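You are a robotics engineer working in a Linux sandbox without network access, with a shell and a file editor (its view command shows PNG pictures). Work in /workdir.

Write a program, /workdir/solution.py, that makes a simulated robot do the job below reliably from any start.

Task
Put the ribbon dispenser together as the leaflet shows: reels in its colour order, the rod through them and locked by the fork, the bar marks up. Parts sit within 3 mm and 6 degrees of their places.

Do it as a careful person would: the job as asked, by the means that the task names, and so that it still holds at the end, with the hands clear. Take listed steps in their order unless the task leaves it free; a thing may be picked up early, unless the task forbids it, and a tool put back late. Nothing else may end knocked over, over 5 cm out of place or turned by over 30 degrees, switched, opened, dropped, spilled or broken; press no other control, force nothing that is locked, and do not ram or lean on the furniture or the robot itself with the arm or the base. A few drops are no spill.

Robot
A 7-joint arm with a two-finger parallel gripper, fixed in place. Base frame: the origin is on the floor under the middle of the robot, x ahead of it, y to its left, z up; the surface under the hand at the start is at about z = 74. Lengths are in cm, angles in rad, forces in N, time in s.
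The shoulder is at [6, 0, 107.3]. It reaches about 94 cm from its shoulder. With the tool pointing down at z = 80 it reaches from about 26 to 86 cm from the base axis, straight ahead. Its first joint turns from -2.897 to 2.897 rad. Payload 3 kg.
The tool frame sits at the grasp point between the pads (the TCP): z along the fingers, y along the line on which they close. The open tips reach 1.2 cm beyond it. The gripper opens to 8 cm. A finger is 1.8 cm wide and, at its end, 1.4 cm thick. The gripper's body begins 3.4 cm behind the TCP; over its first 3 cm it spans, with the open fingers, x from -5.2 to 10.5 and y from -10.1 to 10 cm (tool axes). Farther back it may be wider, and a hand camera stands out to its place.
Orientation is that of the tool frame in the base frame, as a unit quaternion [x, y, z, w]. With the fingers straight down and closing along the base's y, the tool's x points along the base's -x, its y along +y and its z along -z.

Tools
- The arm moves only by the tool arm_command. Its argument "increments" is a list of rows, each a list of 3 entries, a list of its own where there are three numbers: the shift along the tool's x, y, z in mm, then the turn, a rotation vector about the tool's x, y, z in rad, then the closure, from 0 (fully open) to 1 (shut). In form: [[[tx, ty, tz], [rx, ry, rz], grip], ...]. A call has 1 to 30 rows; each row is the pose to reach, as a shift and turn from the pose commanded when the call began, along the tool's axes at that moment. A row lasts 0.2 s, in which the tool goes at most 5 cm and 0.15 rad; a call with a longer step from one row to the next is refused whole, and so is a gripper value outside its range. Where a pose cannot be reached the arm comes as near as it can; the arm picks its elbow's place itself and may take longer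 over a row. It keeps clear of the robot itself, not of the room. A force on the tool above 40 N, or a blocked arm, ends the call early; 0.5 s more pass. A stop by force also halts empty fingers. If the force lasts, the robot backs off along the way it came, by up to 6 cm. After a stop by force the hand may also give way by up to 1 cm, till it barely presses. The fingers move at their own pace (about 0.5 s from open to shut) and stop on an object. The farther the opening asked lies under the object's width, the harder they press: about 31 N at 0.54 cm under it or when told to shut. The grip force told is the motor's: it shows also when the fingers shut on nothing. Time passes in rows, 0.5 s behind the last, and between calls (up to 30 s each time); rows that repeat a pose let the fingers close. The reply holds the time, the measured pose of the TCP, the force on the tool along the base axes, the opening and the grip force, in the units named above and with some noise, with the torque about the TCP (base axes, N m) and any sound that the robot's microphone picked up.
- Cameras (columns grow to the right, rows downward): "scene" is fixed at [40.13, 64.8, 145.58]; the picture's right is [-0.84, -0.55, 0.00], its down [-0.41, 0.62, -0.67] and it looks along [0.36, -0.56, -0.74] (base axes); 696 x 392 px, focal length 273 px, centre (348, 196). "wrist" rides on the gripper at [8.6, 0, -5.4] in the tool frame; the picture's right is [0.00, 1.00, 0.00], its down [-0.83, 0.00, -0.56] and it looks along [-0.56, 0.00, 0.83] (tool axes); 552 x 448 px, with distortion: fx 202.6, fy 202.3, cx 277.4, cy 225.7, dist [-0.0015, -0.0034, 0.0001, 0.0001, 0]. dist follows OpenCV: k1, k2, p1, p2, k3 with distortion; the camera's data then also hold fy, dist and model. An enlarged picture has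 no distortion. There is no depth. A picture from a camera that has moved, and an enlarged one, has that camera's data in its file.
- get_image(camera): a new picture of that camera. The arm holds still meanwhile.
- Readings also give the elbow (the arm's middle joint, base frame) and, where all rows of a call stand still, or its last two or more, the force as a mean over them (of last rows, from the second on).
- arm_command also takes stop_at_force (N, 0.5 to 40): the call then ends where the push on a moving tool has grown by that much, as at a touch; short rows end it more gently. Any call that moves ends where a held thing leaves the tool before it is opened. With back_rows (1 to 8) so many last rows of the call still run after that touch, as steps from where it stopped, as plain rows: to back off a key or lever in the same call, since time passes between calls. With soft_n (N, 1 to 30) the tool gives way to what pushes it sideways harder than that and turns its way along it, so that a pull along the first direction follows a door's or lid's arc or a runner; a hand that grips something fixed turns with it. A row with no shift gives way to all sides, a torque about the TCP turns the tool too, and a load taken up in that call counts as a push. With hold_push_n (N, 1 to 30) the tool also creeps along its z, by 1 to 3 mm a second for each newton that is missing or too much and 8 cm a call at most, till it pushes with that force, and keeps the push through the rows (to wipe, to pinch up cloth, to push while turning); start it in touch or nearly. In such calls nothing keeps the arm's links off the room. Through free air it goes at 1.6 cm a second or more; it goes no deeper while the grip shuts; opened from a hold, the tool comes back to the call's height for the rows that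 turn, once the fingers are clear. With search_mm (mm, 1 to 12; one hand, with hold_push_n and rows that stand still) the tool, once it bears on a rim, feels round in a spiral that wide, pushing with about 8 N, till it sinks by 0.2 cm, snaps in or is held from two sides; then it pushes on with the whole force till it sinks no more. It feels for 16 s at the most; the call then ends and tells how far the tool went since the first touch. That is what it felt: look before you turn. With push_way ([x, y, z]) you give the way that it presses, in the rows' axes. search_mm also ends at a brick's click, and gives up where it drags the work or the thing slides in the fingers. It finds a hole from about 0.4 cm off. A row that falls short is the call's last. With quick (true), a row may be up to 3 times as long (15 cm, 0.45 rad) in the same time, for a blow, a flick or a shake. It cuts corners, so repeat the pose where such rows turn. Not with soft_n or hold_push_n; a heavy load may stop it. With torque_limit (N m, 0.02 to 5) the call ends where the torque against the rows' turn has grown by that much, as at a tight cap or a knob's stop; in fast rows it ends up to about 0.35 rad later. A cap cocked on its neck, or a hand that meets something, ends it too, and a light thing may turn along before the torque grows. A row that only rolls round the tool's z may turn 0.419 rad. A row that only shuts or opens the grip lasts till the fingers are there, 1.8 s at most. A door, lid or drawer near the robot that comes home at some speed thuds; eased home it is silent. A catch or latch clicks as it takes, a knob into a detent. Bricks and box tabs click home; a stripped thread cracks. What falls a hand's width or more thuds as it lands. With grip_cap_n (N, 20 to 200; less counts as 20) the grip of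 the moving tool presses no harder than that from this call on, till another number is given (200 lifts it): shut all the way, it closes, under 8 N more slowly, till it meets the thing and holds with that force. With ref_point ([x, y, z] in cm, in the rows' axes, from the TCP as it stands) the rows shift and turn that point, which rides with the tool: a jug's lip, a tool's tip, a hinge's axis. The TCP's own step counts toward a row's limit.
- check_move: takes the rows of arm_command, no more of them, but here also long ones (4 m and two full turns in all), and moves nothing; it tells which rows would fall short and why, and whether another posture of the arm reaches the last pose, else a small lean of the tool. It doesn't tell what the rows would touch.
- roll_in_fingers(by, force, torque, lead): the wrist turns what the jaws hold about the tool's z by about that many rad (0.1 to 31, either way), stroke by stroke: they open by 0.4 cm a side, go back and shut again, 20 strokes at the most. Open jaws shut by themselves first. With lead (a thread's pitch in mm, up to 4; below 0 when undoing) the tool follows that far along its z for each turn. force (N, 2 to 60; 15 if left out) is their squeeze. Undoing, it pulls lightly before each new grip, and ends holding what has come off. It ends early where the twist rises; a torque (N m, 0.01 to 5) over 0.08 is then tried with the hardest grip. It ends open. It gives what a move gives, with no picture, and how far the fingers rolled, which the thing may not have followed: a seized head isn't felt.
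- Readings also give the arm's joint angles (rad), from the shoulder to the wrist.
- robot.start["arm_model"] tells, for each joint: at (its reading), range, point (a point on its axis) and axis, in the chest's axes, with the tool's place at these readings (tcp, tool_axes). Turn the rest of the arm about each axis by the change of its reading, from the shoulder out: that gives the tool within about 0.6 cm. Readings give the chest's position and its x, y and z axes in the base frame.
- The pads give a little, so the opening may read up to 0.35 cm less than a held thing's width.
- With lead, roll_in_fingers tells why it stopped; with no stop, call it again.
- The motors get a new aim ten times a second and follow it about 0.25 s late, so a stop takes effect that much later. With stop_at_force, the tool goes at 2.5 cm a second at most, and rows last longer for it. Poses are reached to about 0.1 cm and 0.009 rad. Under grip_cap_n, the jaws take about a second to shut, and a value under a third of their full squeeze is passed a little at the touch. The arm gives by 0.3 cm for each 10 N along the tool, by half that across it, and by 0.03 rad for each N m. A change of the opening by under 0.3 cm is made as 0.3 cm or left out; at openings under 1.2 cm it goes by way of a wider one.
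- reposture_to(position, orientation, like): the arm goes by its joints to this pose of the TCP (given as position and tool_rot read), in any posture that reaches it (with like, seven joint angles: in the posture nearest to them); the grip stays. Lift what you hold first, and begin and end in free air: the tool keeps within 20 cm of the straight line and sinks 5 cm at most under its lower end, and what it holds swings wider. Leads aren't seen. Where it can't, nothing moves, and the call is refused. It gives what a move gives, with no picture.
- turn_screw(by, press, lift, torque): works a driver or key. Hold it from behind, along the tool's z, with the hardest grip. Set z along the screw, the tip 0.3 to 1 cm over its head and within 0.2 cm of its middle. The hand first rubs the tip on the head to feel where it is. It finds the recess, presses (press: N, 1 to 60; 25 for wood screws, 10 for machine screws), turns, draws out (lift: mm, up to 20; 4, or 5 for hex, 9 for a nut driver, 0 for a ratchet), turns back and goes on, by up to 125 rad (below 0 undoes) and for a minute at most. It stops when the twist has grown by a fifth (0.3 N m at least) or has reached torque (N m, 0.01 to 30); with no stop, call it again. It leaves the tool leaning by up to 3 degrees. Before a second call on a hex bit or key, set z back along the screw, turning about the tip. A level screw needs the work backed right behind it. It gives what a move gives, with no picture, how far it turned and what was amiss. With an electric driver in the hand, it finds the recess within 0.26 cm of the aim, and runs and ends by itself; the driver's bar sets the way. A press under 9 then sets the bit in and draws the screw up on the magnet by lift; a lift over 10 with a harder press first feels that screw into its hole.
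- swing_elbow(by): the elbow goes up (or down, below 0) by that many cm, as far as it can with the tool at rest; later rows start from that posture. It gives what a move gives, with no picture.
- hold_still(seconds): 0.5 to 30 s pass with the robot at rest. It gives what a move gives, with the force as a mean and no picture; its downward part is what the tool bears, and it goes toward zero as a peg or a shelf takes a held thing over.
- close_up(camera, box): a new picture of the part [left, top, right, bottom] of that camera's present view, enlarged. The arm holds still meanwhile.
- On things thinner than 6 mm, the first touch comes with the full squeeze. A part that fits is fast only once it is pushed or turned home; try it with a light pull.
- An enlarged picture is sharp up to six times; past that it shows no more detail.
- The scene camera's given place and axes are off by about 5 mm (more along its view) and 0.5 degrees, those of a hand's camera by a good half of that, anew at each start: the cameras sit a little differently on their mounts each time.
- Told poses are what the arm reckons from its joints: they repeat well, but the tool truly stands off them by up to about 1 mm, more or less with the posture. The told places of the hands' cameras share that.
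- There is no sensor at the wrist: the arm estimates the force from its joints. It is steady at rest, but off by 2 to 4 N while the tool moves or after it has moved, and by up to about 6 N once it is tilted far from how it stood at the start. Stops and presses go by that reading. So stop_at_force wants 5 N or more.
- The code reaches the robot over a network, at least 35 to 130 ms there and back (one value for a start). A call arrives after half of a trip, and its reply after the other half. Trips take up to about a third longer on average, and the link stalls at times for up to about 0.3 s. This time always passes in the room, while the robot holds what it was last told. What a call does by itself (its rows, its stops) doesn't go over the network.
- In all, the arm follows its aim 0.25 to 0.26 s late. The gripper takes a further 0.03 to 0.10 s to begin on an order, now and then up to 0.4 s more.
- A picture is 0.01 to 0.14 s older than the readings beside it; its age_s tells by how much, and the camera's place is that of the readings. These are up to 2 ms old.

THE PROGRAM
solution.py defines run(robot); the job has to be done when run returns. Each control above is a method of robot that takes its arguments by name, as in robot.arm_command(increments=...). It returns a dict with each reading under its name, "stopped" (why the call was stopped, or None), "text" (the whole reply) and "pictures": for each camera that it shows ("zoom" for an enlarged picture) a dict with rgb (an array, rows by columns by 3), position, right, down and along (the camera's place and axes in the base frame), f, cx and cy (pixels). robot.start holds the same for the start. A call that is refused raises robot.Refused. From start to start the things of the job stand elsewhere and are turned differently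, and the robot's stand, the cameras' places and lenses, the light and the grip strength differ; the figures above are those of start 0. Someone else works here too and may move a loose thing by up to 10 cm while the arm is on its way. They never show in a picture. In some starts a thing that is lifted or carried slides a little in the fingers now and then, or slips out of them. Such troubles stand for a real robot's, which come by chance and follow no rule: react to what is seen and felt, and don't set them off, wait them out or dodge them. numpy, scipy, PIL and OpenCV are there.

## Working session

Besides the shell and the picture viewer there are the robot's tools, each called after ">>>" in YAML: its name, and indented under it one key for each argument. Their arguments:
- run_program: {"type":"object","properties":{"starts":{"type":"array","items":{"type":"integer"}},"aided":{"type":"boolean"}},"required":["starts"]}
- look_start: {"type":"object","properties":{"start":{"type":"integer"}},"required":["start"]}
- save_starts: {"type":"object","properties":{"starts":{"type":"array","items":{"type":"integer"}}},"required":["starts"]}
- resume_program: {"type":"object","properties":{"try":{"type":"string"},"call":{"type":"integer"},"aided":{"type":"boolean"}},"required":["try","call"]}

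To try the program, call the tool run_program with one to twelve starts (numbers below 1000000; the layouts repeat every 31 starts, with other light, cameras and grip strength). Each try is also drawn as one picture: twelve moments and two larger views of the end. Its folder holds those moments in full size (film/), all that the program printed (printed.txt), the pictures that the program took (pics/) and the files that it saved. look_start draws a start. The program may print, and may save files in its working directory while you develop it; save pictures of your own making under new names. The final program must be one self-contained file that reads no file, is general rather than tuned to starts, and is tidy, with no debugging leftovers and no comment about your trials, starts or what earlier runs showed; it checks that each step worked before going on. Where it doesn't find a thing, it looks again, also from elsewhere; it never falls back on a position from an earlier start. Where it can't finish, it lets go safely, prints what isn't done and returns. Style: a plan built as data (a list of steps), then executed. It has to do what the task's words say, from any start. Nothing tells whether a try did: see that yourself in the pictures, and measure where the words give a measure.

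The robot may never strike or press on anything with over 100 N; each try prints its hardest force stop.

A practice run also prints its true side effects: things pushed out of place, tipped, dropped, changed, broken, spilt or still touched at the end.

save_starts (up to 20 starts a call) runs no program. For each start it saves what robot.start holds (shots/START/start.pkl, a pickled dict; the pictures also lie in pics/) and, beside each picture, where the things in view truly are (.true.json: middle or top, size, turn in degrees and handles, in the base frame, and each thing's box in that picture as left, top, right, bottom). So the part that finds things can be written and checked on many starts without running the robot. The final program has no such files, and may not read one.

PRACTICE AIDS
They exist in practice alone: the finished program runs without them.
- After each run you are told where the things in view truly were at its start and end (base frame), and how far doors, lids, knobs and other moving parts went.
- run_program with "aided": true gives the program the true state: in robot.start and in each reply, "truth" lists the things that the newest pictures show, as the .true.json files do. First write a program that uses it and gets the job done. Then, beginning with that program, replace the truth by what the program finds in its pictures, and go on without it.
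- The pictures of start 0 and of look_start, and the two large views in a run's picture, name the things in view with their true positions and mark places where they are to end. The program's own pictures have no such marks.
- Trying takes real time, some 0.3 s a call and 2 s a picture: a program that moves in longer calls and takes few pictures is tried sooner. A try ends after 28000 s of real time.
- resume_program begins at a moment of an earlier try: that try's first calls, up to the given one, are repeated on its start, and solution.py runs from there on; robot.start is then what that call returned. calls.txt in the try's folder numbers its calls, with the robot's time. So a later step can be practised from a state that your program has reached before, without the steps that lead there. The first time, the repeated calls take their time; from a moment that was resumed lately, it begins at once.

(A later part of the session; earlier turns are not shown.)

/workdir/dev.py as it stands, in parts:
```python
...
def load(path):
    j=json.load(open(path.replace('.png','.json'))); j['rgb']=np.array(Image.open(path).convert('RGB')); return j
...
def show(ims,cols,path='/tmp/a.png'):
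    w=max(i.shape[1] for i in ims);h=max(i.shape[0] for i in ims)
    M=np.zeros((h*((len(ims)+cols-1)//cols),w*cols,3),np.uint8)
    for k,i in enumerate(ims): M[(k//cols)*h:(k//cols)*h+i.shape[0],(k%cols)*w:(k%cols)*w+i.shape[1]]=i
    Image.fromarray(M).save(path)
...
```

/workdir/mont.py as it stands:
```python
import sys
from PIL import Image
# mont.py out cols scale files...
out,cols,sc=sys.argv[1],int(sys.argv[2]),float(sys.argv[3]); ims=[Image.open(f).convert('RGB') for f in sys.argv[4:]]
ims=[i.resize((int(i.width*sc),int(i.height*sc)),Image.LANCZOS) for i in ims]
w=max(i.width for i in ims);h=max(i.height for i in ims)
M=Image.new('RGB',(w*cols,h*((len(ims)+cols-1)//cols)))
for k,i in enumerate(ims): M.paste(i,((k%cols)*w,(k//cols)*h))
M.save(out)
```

View /tmp/a.png

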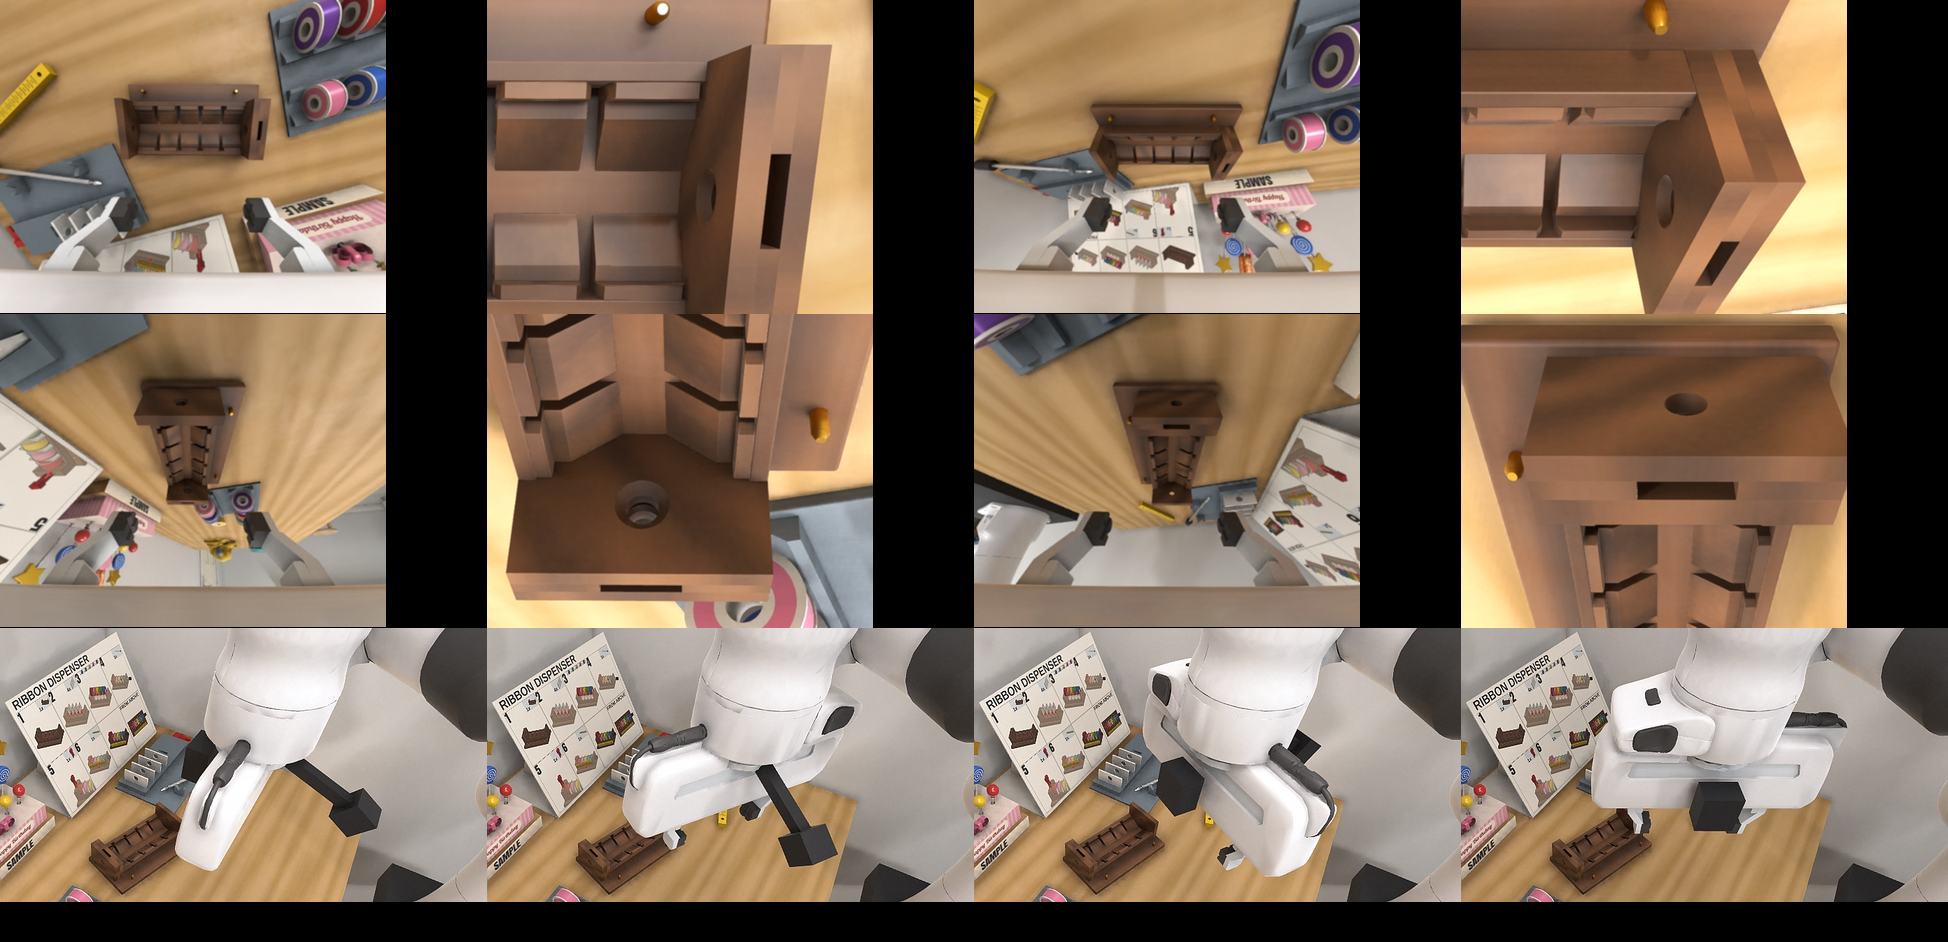

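View /tmp/b.png

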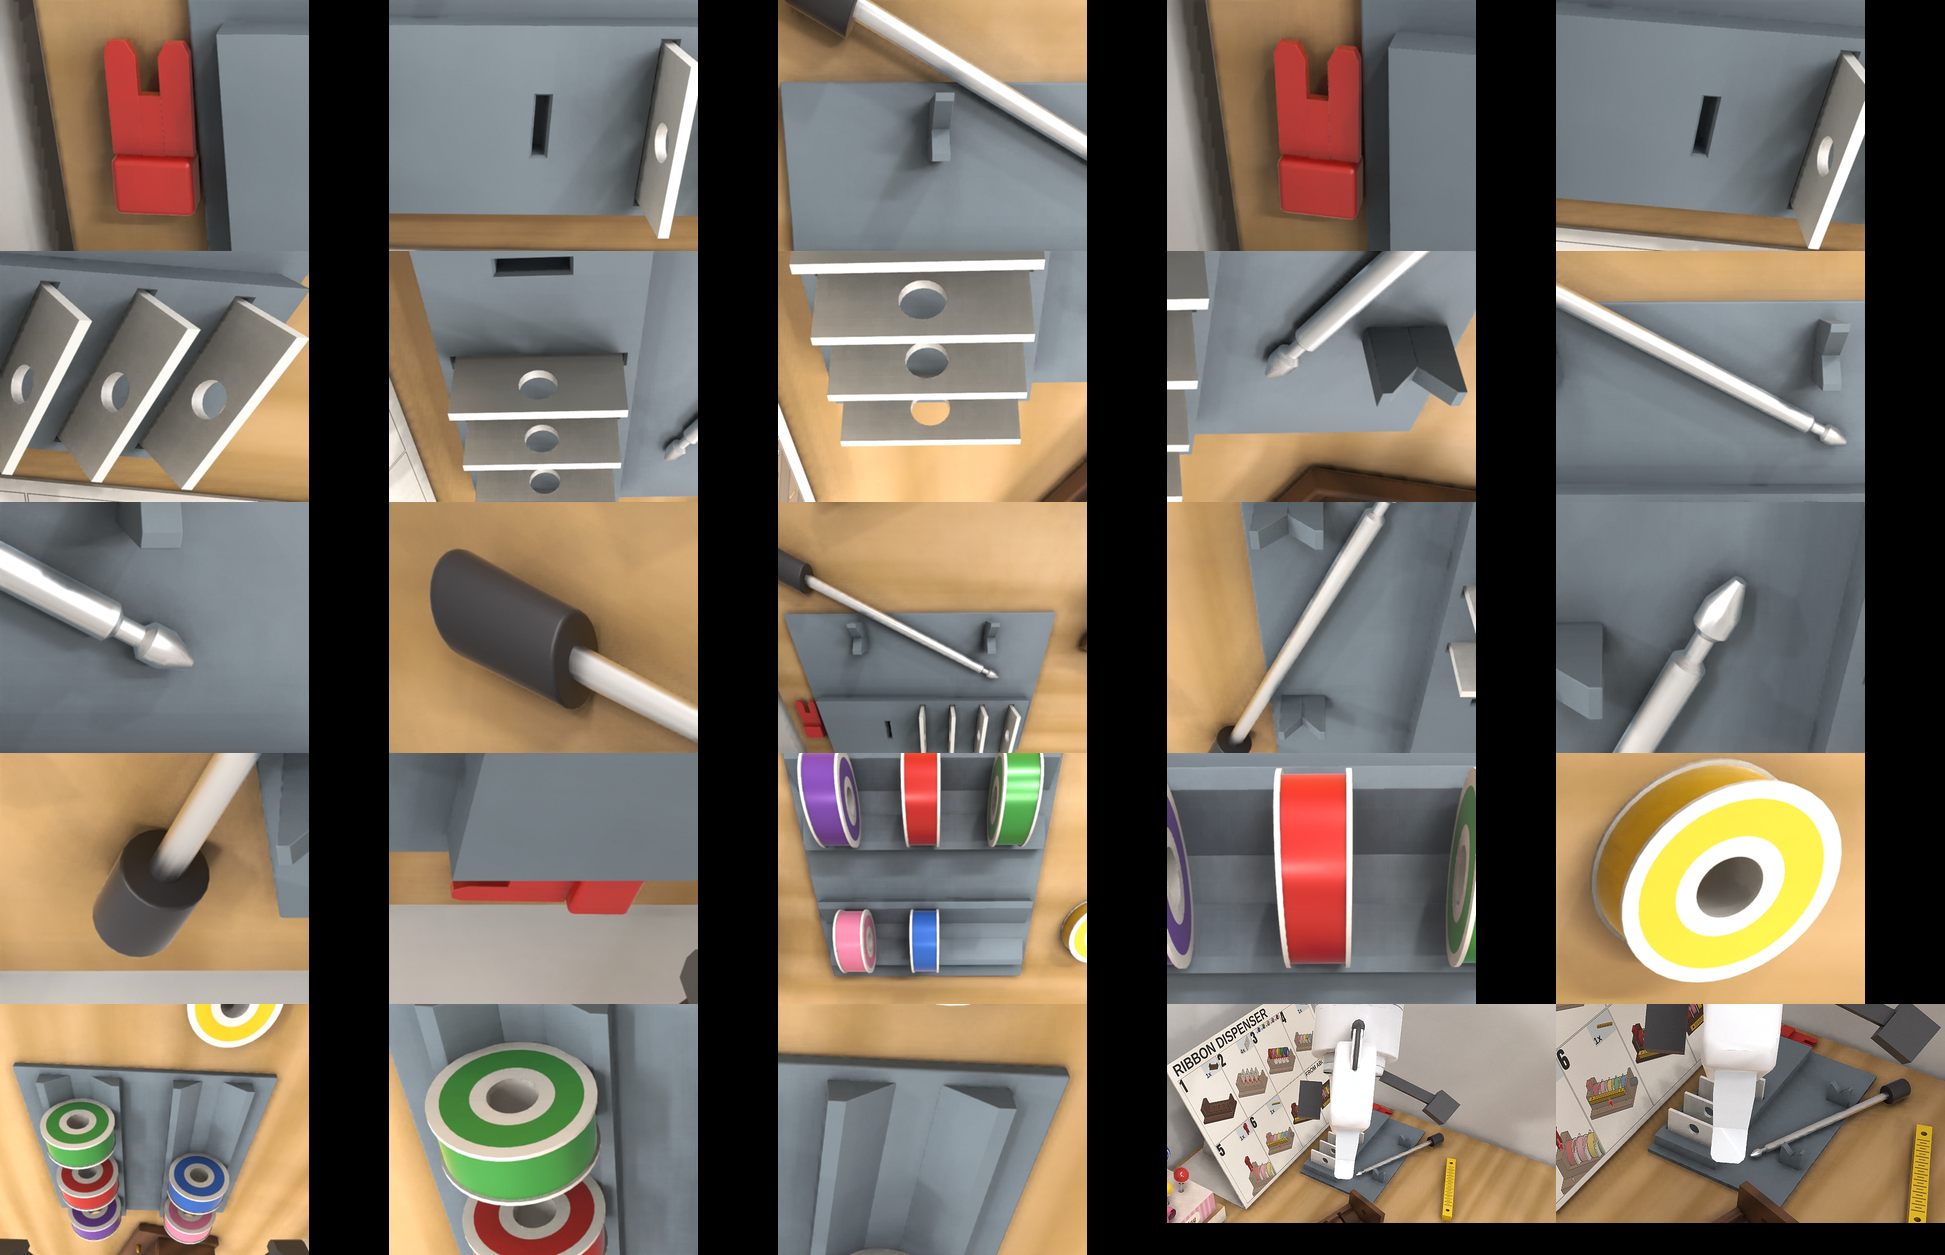

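```bash
cd /workdir && cat > /tmp/q.py <<'E'
import pickle,numpy as np
from scipy.spatial.transform import Rotation as Rot
np.set_printoptions(precision=4,suppress=True,linewidth=200)
for s in range(0,20,2):
    st=pickle.load(open(f'shots/{s}/start.pkl','rb')); w=st['pictures']['wrist']
    R=Rot.from_quat(st['tool_rot']).as_matrix(); p=np.array(st['position'])
    print(s,R.T@(np.array(w['position'])-p),R.T@np.array(w['along']),R.T@np.array(w['right']),w['f'],w['fy'],w['cx'],w['cy'],w['dist'], np.array(st['arm_model']['tcp'])+st['chest position']-p)
print({k:v for k,v in w.items() if k!='rgb'}); print(st['arm_model']); print(st.keys())
E
python3 /tmp/q.py; python3 mont.py /tmp/a.png 4 0.7 shots/{1,2,3,4,6,7,9,11,13,14,17,18}/pics/000_scene.png; python3 mont.py /tmp/b.png 3 1 runs/003_start0/pics/{005_wrist,006_zoom,009_zoom}.png
```

```text
0 [ 8.66 -0.09 -5.42] [-0.5626 -0.0004  0.8267] [0.0003 1.     0.0006] 202.6 202.3 277.4 225.7 [-0.0015 -0.0034  0.0001  0.0001  0.    ] [-0.02 -0.01  0.  ]
2 [ 8.68 -0.07 -5.4 ] [-0.5614 -0.0002  0.8276] [-0.0007  1.     -0.0002] 202.6 202.3 277.4 225.7 [-0.0015 -0.0034  0.0001  0.0001  0.    ] [ 0.03 -0.01 -0.03]
4 [ 8.57 -0.11 -5.4 ] [-0.563   0.0004  0.8265] [ 0.0005  1.     -0.0002] 202.6 202.3 277.4 225.7 [-0.0015 -0.0034  0.0001  0.0001  0.    ] [ 0.   -0.01  0.01]
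6 [ 8.65 -0.12 -5.4 ] [-0.5608  0.0001  0.8279] [0.0012 1.     0.0007] 202.6 202.3 277.4 225.7 [-0.0015 -0.0034  0.0001  0.0001  0.    ] [ 0.   -0.02  0.01]
8 [ 8.5799  0.0372 -5.42  ] [-0.5616 -0.0001  0.8274] [0.0006 1.     0.0006] 202.6 202.3 277.4 225.7 [-0.0015 -0.0034  0.0001  0.0001  0.    ] [-0.   -0.03  0.02]
10 [ 8.57  0.04 -5.39] [-0.5626 -0.0006  0.8267] [-0.0001  1.      0.0008] 202.6 202.3 277.4 225.7 [-0.0015 -0.0034  0.0001  0.0001  0.    ] [-0.03 -0.01 -0.02]
12 [ 8.57  0.02 -5.41] [-0.5622 -0.0001  0.827 ] [0.0013 1.     0.001 ] 202.6 202.3 277.4 225.7 [-0.0015 -0.0034  0.0001  0.0001  0.    ] [-0.02  0.    0.01]
14 [ 8.64 -0.13 -5.43] [-0.5625 -0.0005  0.8268] [0.0003 1.     0.0009] 202.6 202.3 277.4 225.7 [-0.0015 -0.0034  0.0001  0.0001  0.    ] [0.   0.   0.03]
16 [ 8.5592  0.0284 -5.3973] [-0.5629  0.0013  0.8264] [ 0.0015  1.     -0.0005] 202.6 202.3 277.4 225.7 [-0.0015 -0.0034  0.0001  0.0001  0.    ] [ 0.    0.02 -0.01]
18 [ 8.54   -0.0192 -5.4   ] [-0.5634 -0.0022  0.8262] [-0.0002  1.      0.0024] 202.6 202.3 277.4 225.7 [-0.0015 -0.0034  0.0001  0.0001  0.    ] [ 0.01 -0.01 -0.02]
{'position': array([  1.66,  46.9 , 113.1 ]), 'right': array([ 0.0002,  1.    , -0.0004]), 'down': array([0.8262, 0.    , 0.5634]), 'along': array([ 0.5634, -0.0005, -0.8262]), 'f': 202.6, 'cx': 277.4, 'cy': 225.7, 'fy': 202.3, 'dist': array([-0.0015, -0.0034,  0.0001,  0.0001,  0.    ]), 'model': 'radial', 'age_s': 0.037}
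{'at': [1.23168, -0.23894, 0.23702, 2.31291, 0.06318, 1.06081, 1.43152], 'range': [[-2.86234, 2.86234], [-1.72788, 1.72788], [-2.86234, 2.86234], [0.10472, 3.03687], [-2.86234, 2.86234], [-0.57596, 3.12414], [-3.64774, 2.07694]], 'point': [[6.0, 0.0, 0.0], [6.0, 0.0, 0.0], [3.51, -7.05, 30.7], [4.28, 0.94, 32.6], [8.98, 38.2, 21.08], [8.98, 38.2, 21.08], [10.21, 46.92, 10.39]], 'axis': [[0.0, 0.0, 1.0], [-0.9431, 0.3326, 0.0], [-0.0787, -0.2231, 0.9716], [-0.9926, 0.1081, -0.0556], [0.1214, 0.8648, -0.4872], [-0.9903, 0.1388, -0.0005], [0.0006, 0.001, -1.0]], 'slides': [False, False, False, False, False, False, False], 'tcp': [10.21, 46.93, 0.39], 'tool_axes': [[-1.0, 0.0, -0.0006], [0.0, 1.0, 0.001], [0.0006, 0.001, -1.0]]}
dict_keys(['stopped', 'text', 'time_s', 'position', 'tool_rot', 'ft_force', 'ft_torque', 'grip_width', 'grip_force', 'joint angles', 'elbow', 'chest position', 'chest axes', 'pictures', 'arm_model'])
```

View /tmp/a.png

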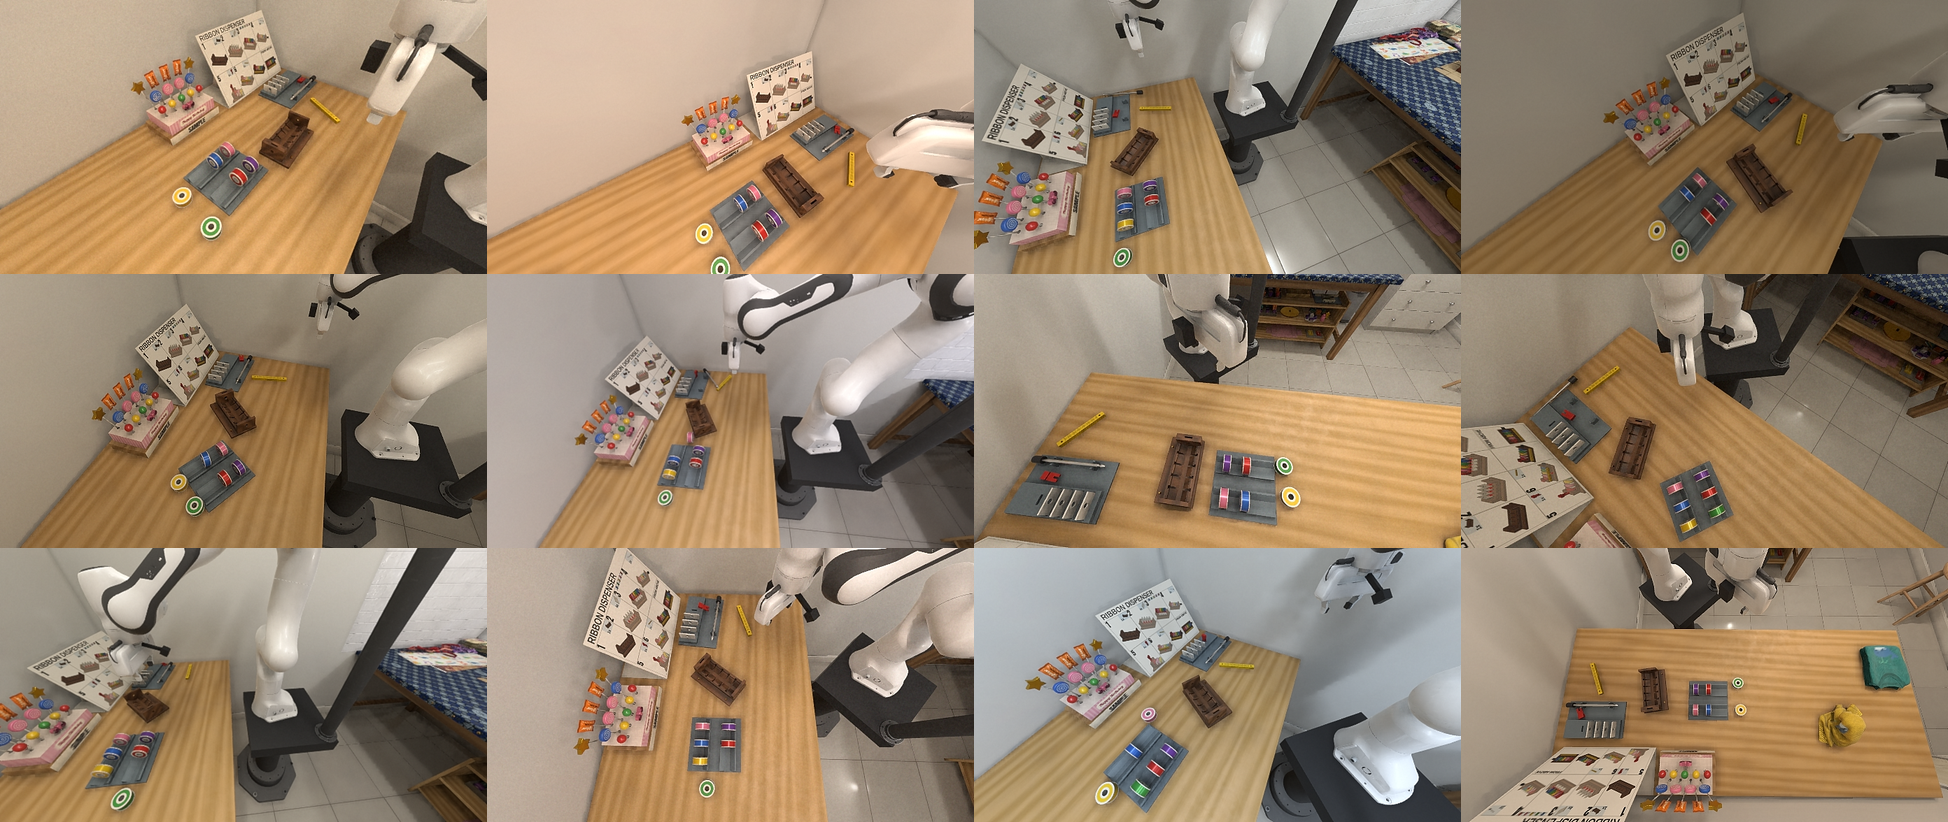

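View /tmp/b.png

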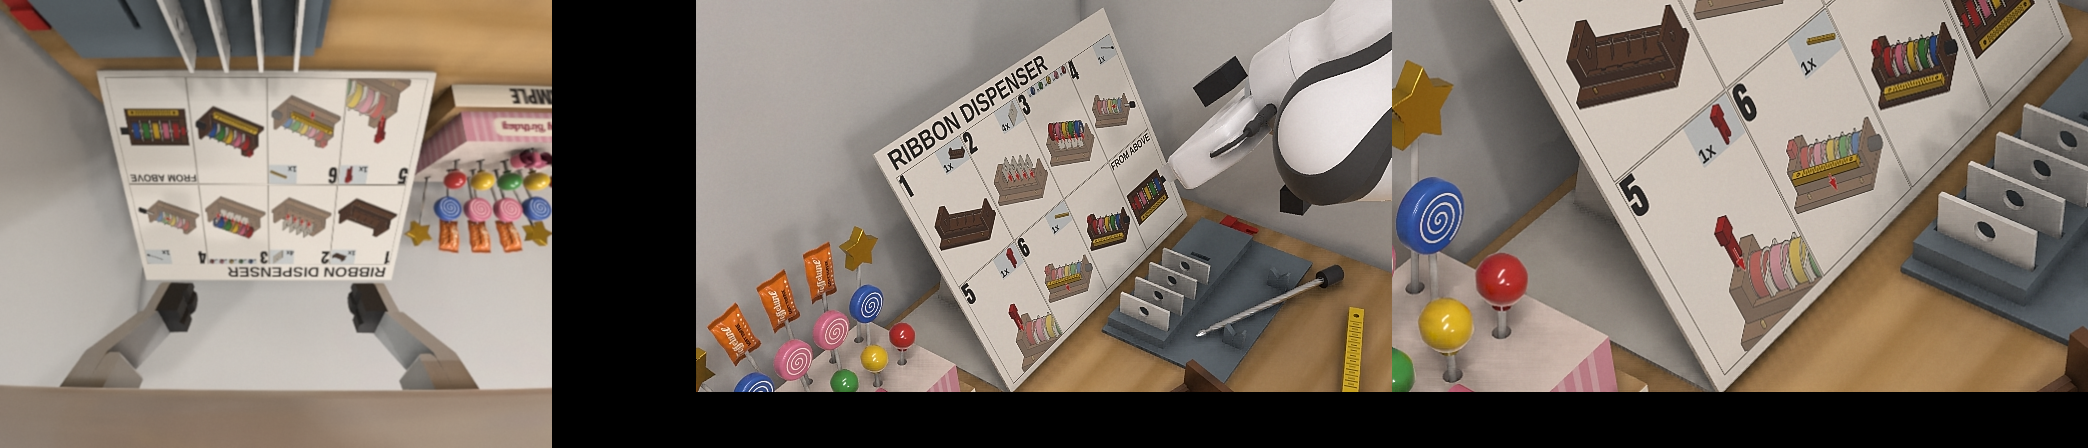

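```bash
mkdir -p /workdir/src && cd /workdir && df -h . | tail -1 && cat > src/10_geom.py <<'E'
"""Puts the ribbon dispenser together as its leaflet shows.

Lengths are in cm and angles in degrees (joint angles in rad). A pose is a 4 x 4 matrix in the
base frame. Every thing has a model of convex solids, which serves both to find it in the
pictures and to keep the hand clear of it.
"""
import itertools
from dataclasses import dataclass, field
from functools import cached_property

import cv2
import numpy as np
from scipy import ndimage
from scipy.spatial import ConvexHull
from scipy.spatial.transform import Rotation


class Trouble(Exception):
    """Something went otherwise than planned; the step may be tried again."""


# ------------------------------------------------------------------------------------ poses

def shift(x=0.0, y=0.0, z=0.0):
    pose = np.eye(4)
    pose[:3, 3] = x, y, z
    return pose


def turn(axis, degrees):
    pose = np.eye(4)
    pose[:3, :3] = Rotation.from_euler(axis, degrees, degrees=True).as_matrix()
    return pose


def make_pose(position, rotation):
    pose = shift(*position)
    pose[:3, :3] = rotation
    return pose


def inverse(pose):
    return make_pose(-pose[:3, :3].T @ pose[:3, 3], pose[:3, :3].T)


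def moved(pose, points):
    return np.asarray(points, float) @ pose[:3, :3].T + pose[:3, 3]


def raised(pose, height):
    return shift(z=height) @ pose


def nudged(pose, step, pivot=None):
    """The pose shifted by step[:3] and turned by the rotation vector step[3:] about a point."""
    pivot = pose[:3, 3] if pivot is None else pivot
    spin = Rotation.from_rotvec(step[3:]).as_matrix()
    return make_pose(pivot + step[:3] + spin @ (pose[:3, 3] - pivot), spin @ pose[:3, :3])


def step_between(start, end):
    spin = Rotation.from_matrix(end[:3, :3] @ start[:3, :3].T).as_rotvec()
    return np.r_[end[:3, 3] - start[:3, 3], spin]


def apart(first, second):
    """The distance and the angle between two poses."""
    step = step_between(first, second)
    return np.linalg.norm(step[:3]), np.degrees(np.linalg.norm(step[3:]))


def between(start, end, count):
    """So many poses on the straight way, the end included."""
    step = step_between(start, end)
    return [nudged(start, step * (k + 1) / count) for k in range(count)]


def unit(vectors):
    return vectors / np.maximum(np.linalg.norm(vectors, axis=-1, keepdims=True), 1e-9)


def heading(vector):
    return np.degrees(np.arctan2(vector[1], vector[0]))


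def tool_down(position, yaw, tilt=0.0):
    """The tool pointing down; its camera looks along yaw, and a tilt lowers the camera."""
    return shift(*position) @ turn("z", yaw) @ turn("y", 180 - tilt)


E
cat > src/20_shapes.py <<'E'
# ----------------------------------------------------------------------------------- shapes

class Solid:
    """The convex hull of some corners, in one colour."""

    def __init__(self, corners, colour=None, crisp=True):
        self.corners, self.colour, self.crisp = np.asarray(corners, float), colour, crisp
        self.hull = ConvexHull(self.corners)
        _, first = np.unique(np.round(self.hull.equations, 4) + 0.0, axis=0, return_index=True)
        self.planes = self.hull.equations[first]

    def placed(self, pose):
        return Solid(moved(pose, self.corners), self.colour, self.crisp)

    def edges(self):
        """Each edge as its two ends and the normals of the two faces that meet there."""
        normals = self.hull.equations[:, :3]
        for face, neighbours in enumerate(self.hull.neighbors):
            for corner, other in enumerate(neighbours):
                if other > face and normals[face] @ normals[other] < 0.9995:
                    ends = self.corners[np.delete(self.hull.simplices[face], corner)]
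                    yield ends[0], ends[1], normals[face], normals[other]

    def scatter(self, spacing):
        """Points spread over the faces, with their normals."""
        triangles = self.corners[self.hull.simplices]
        sides = triangles[:, 1:] - triangles[:, :1]
        areas = np.linalg.norm(np.cross(sides[:, 0], sides[:, 1]), axis=1) / 2
        count = np.arange(int(areas.sum() / spacing ** 2) + 1)
        faces = np.searchsorted(np.cumsum(areas) / areas.sum(), (count + 0.5) / len(count))
        mix = np.outer(count, (0.7548777, 0.5698403)) % 1
        mix = np.where(mix.sum(1, keepdims=True) > 1, 1 - mix, mix)
        points = triangles[faces, 0] + np.einsum("nk,nkd->nd", mix, sides[faces])
        return points, self.hull.equations[faces, :3]


def span(half_or_range):
    return (-half_or_range, half_or_range) if np.isscalar(half_or_range) else half_or_range


def box(x, y, z, colour=None, crisp=True):
    """Each extent is a half width or a range."""
    return Solid(list(itertools.product(span(x), span(y), span(z))), colour, crisp)


def prism(axis, extent, outline, colour=None):
    return Solid([np.insert(point, axis, end) for point in np.array(outline, float)
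                  for end in span(extent)], colour)


def ring(axis, centre, radius, sides=24):
    angles = (np.arange(sides) + 0.5) * 2 * np.pi / sides
    radius = radius * 2 / (1 + np.cos(np.pi / sides))
    return np.insert(radius * np.c_[np.cos(angles), np.sin(angles)], axis, 0.0, axis=1) + centre


def lathe(axis, profile, colour, centre=(0, 0, 0), sides=24):
    """A round solid; the profile lists (place along the axis, radius)."""
    return Solid(np.vstack([ring(axis, centre + np.eye(3)[axis] * along, radius, sides)
                            for along, radius in profile]), colour)


def rectangle(x, y, z):
    (left, right), (near, far) = span(x), span(y)
    return np.array([(left, near, z), (right, near, z), (right, far, z), (left, far, z)], float)


def stations(start, end, spacing):
    count = max(1, round(np.linalg.norm(end - start) / spacing))
    return start + np.outer((np.arange(count) + 0.5) / count, end - start)


class Shape:
    """Solids, plus marks: outlines drawn on a face, each given with that face's normal."""

    def __init__(self, solids, marks=(), grain=0.3, paint=None):
        self.solids, self.marks, self.grain, self.paint = solids, marks, grain, paint
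        self.planes = np.vstack([solid.planes for solid in solids])
        self.firsts = np.cumsum([0] + [len(solid.planes) for solid in solids[:-1]])
        self.corners = np.vstack([solid.corners for solid in solids])
        self.low, self.high = self.corners.min(0), self.corners.max(0)
        self.centre = (self.low + self.high) / 2
        self.radius = np.linalg.norm(self.corners - self.centre, axis=1).max()

    def gap(self, points):
        """A lower bound of each point's distance, below zero inside; exact when near."""
        gaps = np.maximum(self.low - points, points - self.high).max(1)
        near = gaps < 9
        if near.any():
            heights = self.planes[:, :3] @ points[near].T + self.planes[:, 3:]
            gaps[near] = np.maximum.reduceat(heights, self.firsts).min(0).clip(gaps[near])
        return gaps

    def hides(self, points, eye, slack=0.03):
        """Which points are hidden from the eye by this shape."""
        hidden = np.zeros(len(points), bool)
        rays = eye - points
        nearest = np.clip(np.sum((self.centre - points) * rays, 1) / np.sum(rays ** 2, 1), 0, 1)
        near = np.linalg.norm(points + nearest[:, None] * rays - self.centre, axis=1) < self.radius
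        heights = self.planes[:, :3] @ points[near].T + self.planes[:, 3:] + slack
        slopes = self.planes[:, :3] @ rays[near].T
        crossing = -heights / np.where(np.abs(slopes) < 1e-9, 1e-9, slopes)
        enter = np.maximum.reduceat(np.where(slopes <= -1e-9, crossing, 0), self.firsts)
        leave = np.minimum.reduceat(np.where(slopes > -1e-9, crossing, 1), self.firsts)
        hidden[near] = (enter.clip(0) < leave.clip(None, 1)).any(0)
        return hidden

    @cached_property
    def outline(self):
        """Points on the edges, each with its tangent, two face normals and a weight."""
        edges = [(*edge, 1.0 if solid.crisp else 0.2)
                 for solid in self.solids for edge in solid.edges()]
        for loop, normal in self.marks:
            edges += [(start, end, normal, normal, 1.0)
                      for start, end in zip(loop, np.roll(loop, -1, 0))][len(loop) == 2:]
        rows = []
        for start, end, first, second, weight in edges:
            points = stations(start, end, self.grain)
            weight *= min(1.0, np.linalg.norm(end - start) / self.grain)
            rows += [np.r_[point, unit(end - start), first, second, weight] for point in points]
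        rows = np.array(rows)
        rows = rows[self.gap(rows[:, :3] + 0.04 * unit(rows[:, 6:9] + rows[:, 9:12])) > -0.005]
        return rows[:, :3], rows[:, 3:6], rows[:, 6:9], rows[:, 9:12], rows[:, 12]

    @cached_property
    def skin(self):
        """Points on the open faces, with their normals, colours and the area of each."""
        spacing = np.sqrt(sum(solid.hull.area for solid in self.solids) / 700)
        patches = [solid.scatter(spacing) for solid in self.solids]
        points, normals = (np.vstack(part) for part in zip(*patches))
        colours = np.repeat([COLOURS.index(solid.colour) for solid in self.solids],
                            [len(patch[0]) for patch in patches])
        if self.paint:
            colours = self.paint(points, colours)
        bare = self.gap(points + 0.03 * normals) > 0
        return points[bare], normals[bare], colours[bare], spacing ** 2

    @cached_property
    def probes(self):
        """Points that stand for the shape when it is checked against others."""
        points = np.vstack([self.corners, self.outline[0], self.skin[0]])
        cells = np.round(points / min(0.5 + self.radius / 40, 1.0))
        return points[np.unique(cells, axis=0, return_index=True)[1]]


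X, Y, Z = np.eye(3)
RIBBONS = ("red", "pink", "yellow", "green", "blue", "purple")
COLOURS = ("wood", "walnut", "slate", "pale", "black") + RIBBONS

# The dispenser's origin lies under the middle of its trough. Its x runs from the thick wall
# (fork) to the thin wall (knob), and the pegs are on its -y side.
AXIS_HEIGHT, WALL_TOP, PLATE_TOP = 4.04, 6.4, 1.4
THIN_WALL, THICK_WALL, FORK_SLOT = (8.25, 9.25), (-10.3, -8.25), (-9.6, -9.05)
REEL_PLACES, DIVIDER_PLACES = (-6.6, -3.3, 0.0, 3.3, 6.6), (-4.95, -1.65, 1.65, 4.95)
PEG_X, PEG_Y = 7.0, -5.6


def dispenser_shape():
    solids = [box((-10.9, 9.5), (-6.8, 4.6), (0, PLATE_TOP), "walnut", crisp=False)]
    solids += [box(wall, 4, (PLATE_TOP, WALL_TOP), "walnut") for wall in (THIN_WALL, THICK_WALL)]
    for side in (-1, 1):
        solids.append(box(8.25, (3.45 * side, 4 * side), (PLATE_TOP, 3.2), "walnut"))
        solids.append(lathe(2, [(PLATE_TOP, 0.27), (2.1, 0.27), (2.45, 0.12)], "yellow",
                            (PEG_X * side, PEG_Y, 0), 12))
        cradle = np.array([(0.72, PLATE_TOP), (2.35, 2.5), (2.9, 2.5), (2.9, PLATE_TOP)])
        for x in REEL_PLACES:
            left, right = x - 1.4, x + 1.4
            rib = [(left, PLATE_TOP), (left, 2.8), (left + 0.2, 3.1), (right - 0.2, 3.1),
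                   (right, 2.8), (right, PLATE_TOP)]
            solids.append(prism(0, (left, right), cradle * (side, 1), "walnut"))
            solids.append(prism(1, (2.9 * side, 3.45 * side), rib, "walnut"))
    holes = [(THIN_WALL[1], 0.75, X), (THIN_WALL[0], 0.53, -X),
             (THICK_WALL[1], 0.85, X), (THICK_WALL[0], 0.53, -X)]
    marks = [(ring(0, (x, 0, AXIS_HEIGHT), radius, 16), way) for x, radius, way in holes]
    return Shape(solids, marks + [(rectangle(FORK_SLOT, 1.25, WALL_TOP), Z)], 0.4)


def reel_shape(colour):
    def paint(points, colours):
        radius = np.hypot(points[:, 1], points[:, 2])
        face = np.abs(points[:, 0]) > 1.09
        colours = np.where(face & (radius > 1.15) & (radius < 2.25), COLOURS.index(colour), colours)
        return np.where(face & (radius < 0.75), -1, colours)

    solids = [lathe(0, [(-0.96, 2.5), (0.96, 2.5)], colour)]
    solids += [lathe(0, [(0.96 * side, 2.6), (1.1 * side, 2.6)], "pale") for side in (-1, 1)]
    marks = [(ring(0, 1.1 * side * X, radius), side * X)
             for side in (-1, 1) for radius in (0.75, 1.15, 2.25)]
    return Shape(solids, marks, 0.35, paint)


def divider_shape():
    marks = [(ring(0, (0.2 * side, 0, 0.6), 0.75, 16), side * X) for side in (-1, 1)]
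    return Shape([box(0.2, 3.35, 2.0, "pale")], marks, 0.2)


def rod_shape():
    profiles = [[(-11.65, 0.08), (-10.8, 0.44), (-10.5, 0.44), (-10.3, 0.22)],
                [(-10.3, 0.22), (-9.55, 0.22)], [(-9.55, 0.44), (8.9, 0.44)]]
    knob = lathe(0, [(8.9, 1.2), (11.7, 1.2)], "black")
    return Shape([lathe(0, profile, "pale", sides=16) for profile in profiles] + [knob], grain=0.25)


def fork_shape():
    prong = np.array([(1.2, -1.05), (1.2, -2.35), (1.0, -2.6), (0.65, -2.6), (0.3, -2.1),
                      (0.3, -1.05)])
    solids = [box(0.65, 1.2, (0.8, 2.6), "red"), box(0.21, 1.2, (-1.05, 0.8), "red")]
    return Shape(solids + [prism(0, 0.21, prong * (side, 1), "red") for side in (-1, 1)], grain=0.1)


def bar_shape():
    marks = [(ring(2, (PEG_X * side, 0, 0.7), 0.35, 12), Z) for side in (-1, 1)]
    return Shape([box(8.5, 0.9, 0.7, "yellow")], marks, 0.25)


def board_shape():
    solids = [box(13.5, 8.5, (0, 0.6), "slate"), box(13.5, (0.3, 8.1), (0.6, 2.05), "slate")]
    rest = np.array([(0, 0.6), (0, 2.2), (1.3, 3.1), (1.7, 2.6), (1.7, 0.6)])
    solids += [prism(0, (x - 0.4, x + 0.4), rest * (side, 1) - (6.5, 0), "slate")
               for x in (-7, 7) for side in (-1, 1)]
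    return Shape(solids, [(rectangle((4.18, 4.82), (2.9, 5.5), 2.05), Z)], 0.6)


def tray_shape():
    ridge = np.array([(0.78, 0.6), (2.35, 1.7), (2.9, 1.2), (2.9, 0.6)])
    solids = [prism(0, 8.7, ridge * (side, 1) + (y, 0), "slate")
              for y in (-4.8, 4.8) for side in (-1, 1)]
    return Shape([box(9.5, 9.5, (0, 0.6), "slate")] + solids, grain=0.6)


E
cat > /tmp/q.py <<'E'
import numpy as np,cv2,pickle,json
# chroma statistics of the table in start pictures
for s in range(20):
    st=pickle.load(open(f'shots/{s}/start.pkl','rb'))
    out=[]
    for c in ('wrist','scene'):
        im=cv2.GaussianBlur(st['pictures'][c]['rgb'].astype('f4'),(0,0),1.5); L=np.log(im+8)
        F=np.stack([L[...,0]-L[...,1],L[...,2]-L[...,1],L[...,1]],-1).reshape(-1,3)
        m=(F[:,1]<-.33)&(F[:,0]>.08)&(F[:,0]<.42)&(F[:,2]>4.2)
        med=np.median(F[m],0); out.append('%s %.2f %s sd %s'%(c,m.mean(),np.round(med,2),np.round(F[m].std(0),2)))
    im=st['pictures']['wrist']['rgb'][420:440,250:300].reshape(-1,3).mean(0); L=np.log(im+8)
    print(s,*out,'hand',np.round([L[0]-L[1],L[2]-L[1],L[1]],2))
E
python3 /tmp/q.py;  python3 mont.py /tmp/a.png 5 0.6 shots/{1,2,3,4,5,6,7,8,9,10,11,12,13,14,15,16,17,18,19,0}/pics/000_wrist.png
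```

```text
/dev/vda        252G  1.5G   80G   2% /
0 wrist 0.29 [ 0.22 -0.37  5.05] sd [0.02 0.09 0.12] scene 0.23 [ 0.23 -0.39  4.96] sd [0.02 0.06 0.11] hand [ 0.01 -0.01  5.23]
1 wrist 0.46 [ 0.3  -0.48  4.96] sd [0.02 0.11 0.14] scene 0.37 [ 0.29 -0.51  5.04] sd [0.02 0.07 0.13] hand [ 0.09 -0.09  5.12]
2 wrist 0.38 [ 0.24 -0.43  4.95] sd [0.02 0.09 0.14] scene 0.31 [ 0.32 -0.47  5.05] sd [0.02 0.07 0.13] hand [ 0.06 -0.09  5.06]
3 wrist 0.39 [ 0.23 -0.41  4.89] sd [0.02 0.08 0.14] scene 0.20 [ 0.22 -0.41  4.96] sd [0.03 0.1  0.22] hand [ 0.03 -0.05  5.03]
4 wrist 0.29 [ 0.4  -0.51  4.82] sd [0.02 0.09 0.12] scene 0.31 [ 0.27 -0.48  4.63] sd [0.02 0.07 0.12] hand [ 0.21 -0.18  4.99]
5 wrist 0.22 [ 0.22 -0.42  5.  ] sd [0.02 0.1  0.13] scene 0.25 [ 0.25 -0.45  4.95] sd [0.02 0.06 0.15] hand [ 0.03 -0.05  5.04]
6 wrist 0.34 [ 0.28 -0.48  4.84] sd [0.02 0.08 0.17] scene 0.25 [ 0.28 -0.49  4.78] sd [0.02 0.08 0.11] hand [ 0.07 -0.12  4.92]
7 wrist 0.42 [ 0.27 -0.37  4.85] sd [0.02 0.1  0.1 ] scene 0.17 [ 0.25 -0.39  5.01] sd [0.02 0.06 0.13] hand [0.06 0.01 4.96]
8 wrist 0.40 [ 0.24 -0.4   4.91] sd [0.02 0.11 0.14] scene 0.25 [ 0.22 -0.4   4.83] sd [0.02 0.09 0.13] hand [ 0.09 -0.08  4.95]
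9 wrist 0.40 [ 0.26 -0.44  4.95] sd [0.02 0.07 0.13] scene 0.42 [ 0.25 -0.42  5.1 ] sd [0.02 0.08 0.2 ] hand [ 0.06 -0.07  5.09]
10 wrist 0.36 [ 0.26 -0.49  4.79] sd [0.02 0.1  0.14] scene 0.33 [ 0.23 -0.42  5.07] sd [0.02 0.07 0.23] hand [ 0.1  -0.18  5.03]
11 wrist 0.35 [ 0.28 -0.48  4.84] sd [0.02 0.1  0.13] scene 0.30 [ 0.27 -0.46  4.87] sd [0.02 0.09 0.17] hand [ 0.08 -0.12  4.92]
12 wrist 0.44 [ 0.26 -0.42  4.7 ] sd [0.02 0.1  0.14] scene 0.32 [ 0.26 -0.45  4.85] sd [0.02 0.14 0.13] hand [ 0.05 -0.06  4.86]
13 wrist 0.55 [ 0.29 -0.47  4.86] sd [0.02 0.1  0.13] scene 0.17 [ 0.24 -0.45  4.93] sd [0.02 0.08 0.19] hand [ 0.13 -0.14  4.94]
14 wrist 0.41 [ 0.3  -0.46  4.86] sd [0.02 0.08 0.15] scene 0.24 [ 0.27 -0.42  5.  ] sd [0.02 0.08 0.16] hand [ 0.1  -0.1   5.07]
15 wrist 0.34 [ 0.25 -0.39  4.97] sd [0.02 0.1  0.14] scene 0.22 [ 0.28 -0.42  4.96] sd [0.02 0.07 0.12] hand [ 0.05 -0.03  5.09]
16 wrist 0.24 [ 0.24 -0.41  4.82] sd [0.02 0.08 0.13] scene 0.19 [ 0.25 -0.46  4.84] sd [0.03 0.09 0.16] hand [ 0.05 -0.06  4.87]
17 wrist 0.20 [ 0.2  -0.38  5.05] sd [0.01 0.1  0.11] scene 0.12 [ 0.16 -0.36  4.99] sd [0.03 0.11 0.1 ] hand [ 0.01 -0.01  5.12]
18 wrist 0.42 [ 0.29 -0.45  4.94] sd [0.02 0.05 0.1 ] scene 0.34 [ 0.28 -0.46  4.94] sd [0.02 0.11 0.15] hand [ 0.09 -0.07  5.06]
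19 wrist 0.21 [ 0.24 -0.4   4.95] sd [0.02 0.08 0.13] scene 0.27 [ 0.23 -0.41  4.96] sd [0.02 0.05 0.1 ] hand [ 0.02 -0.01  5.24]
```

View /tmp/a.png

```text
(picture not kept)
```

```bash
cd /workdir && wc -l src/*
cat > build.py <<'E'
"""build.py [extra files...]: joins src/*.py (+ dev extras) into solution.py and prog.py (importable, no extras)"""
import glob,sys
core=''.join(open(f).read() for f in sorted(glob.glob('src/*.py'))).rstrip()+'\n'
open('prog.py','w').write(core)
if '--only' not in sys.argv:
    open('solution.py','w').write(core+''.join('\n\n'+open(f).read() for f in sys.argv[1:]))
E
python3 build.py --only && cat > /tmp/q.py <<'E'
import sys; sys.path.insert(0,'/workdir')
from dev import *
import prog as P, time
d0=np.array([0.3445,-0.0152,-0.0375,-0.0009,-0.007,-0.0005])
for n in ('dispenser','divider','rod','fork','bar','board','tray'):
    t=time.time(); s=getattr(P,n+'_shape')(); print(n,len(s.planes),len(s.outline[0]),len(s.skin[0]),len(s.probes),round(time.time()-t,2))
s=P.reel_shape('red'); print(len(s.planes),len(s.outline[0]),len(s.skin[0]),len(s.probes))
# finger overlay on a wrist picture
j=load('runs/004_start0/pics/013_wrist.png'); print(j.keys())
im=cv2.resize(j['rgb'][260:400,60:280],None,fx=5,fy=5,interpolation=cv2.INTER_CUBIC)
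z=load('runs/008_start0/pics/009_zoom.png'); z2=load('runs/008_start0/pics/076_zoom.png')
show([im,z['rgb'],z2['rgb']],3)
E
python3 /tmp/q.py
```

```text
   90 src/10_geom.py
  230 src/20_shapes.py
  320 total
dispenser 222 1326 485 769 0.07
divider 6 256 701 91 0.01
rod 112 1736 687 188 0.04
fork 28 572 639 93 0.01
bar 6 348 701 198 0.01
board 40 548 505 642 0.02
tray 30 532 528 665 0.02
78 552 351 242
dict_keys(['position', 'right', 'down', 'along', 'f', 'cx', 'cy', 'fy', 'dist', 'model', 'age_s', 'rgb'])
```

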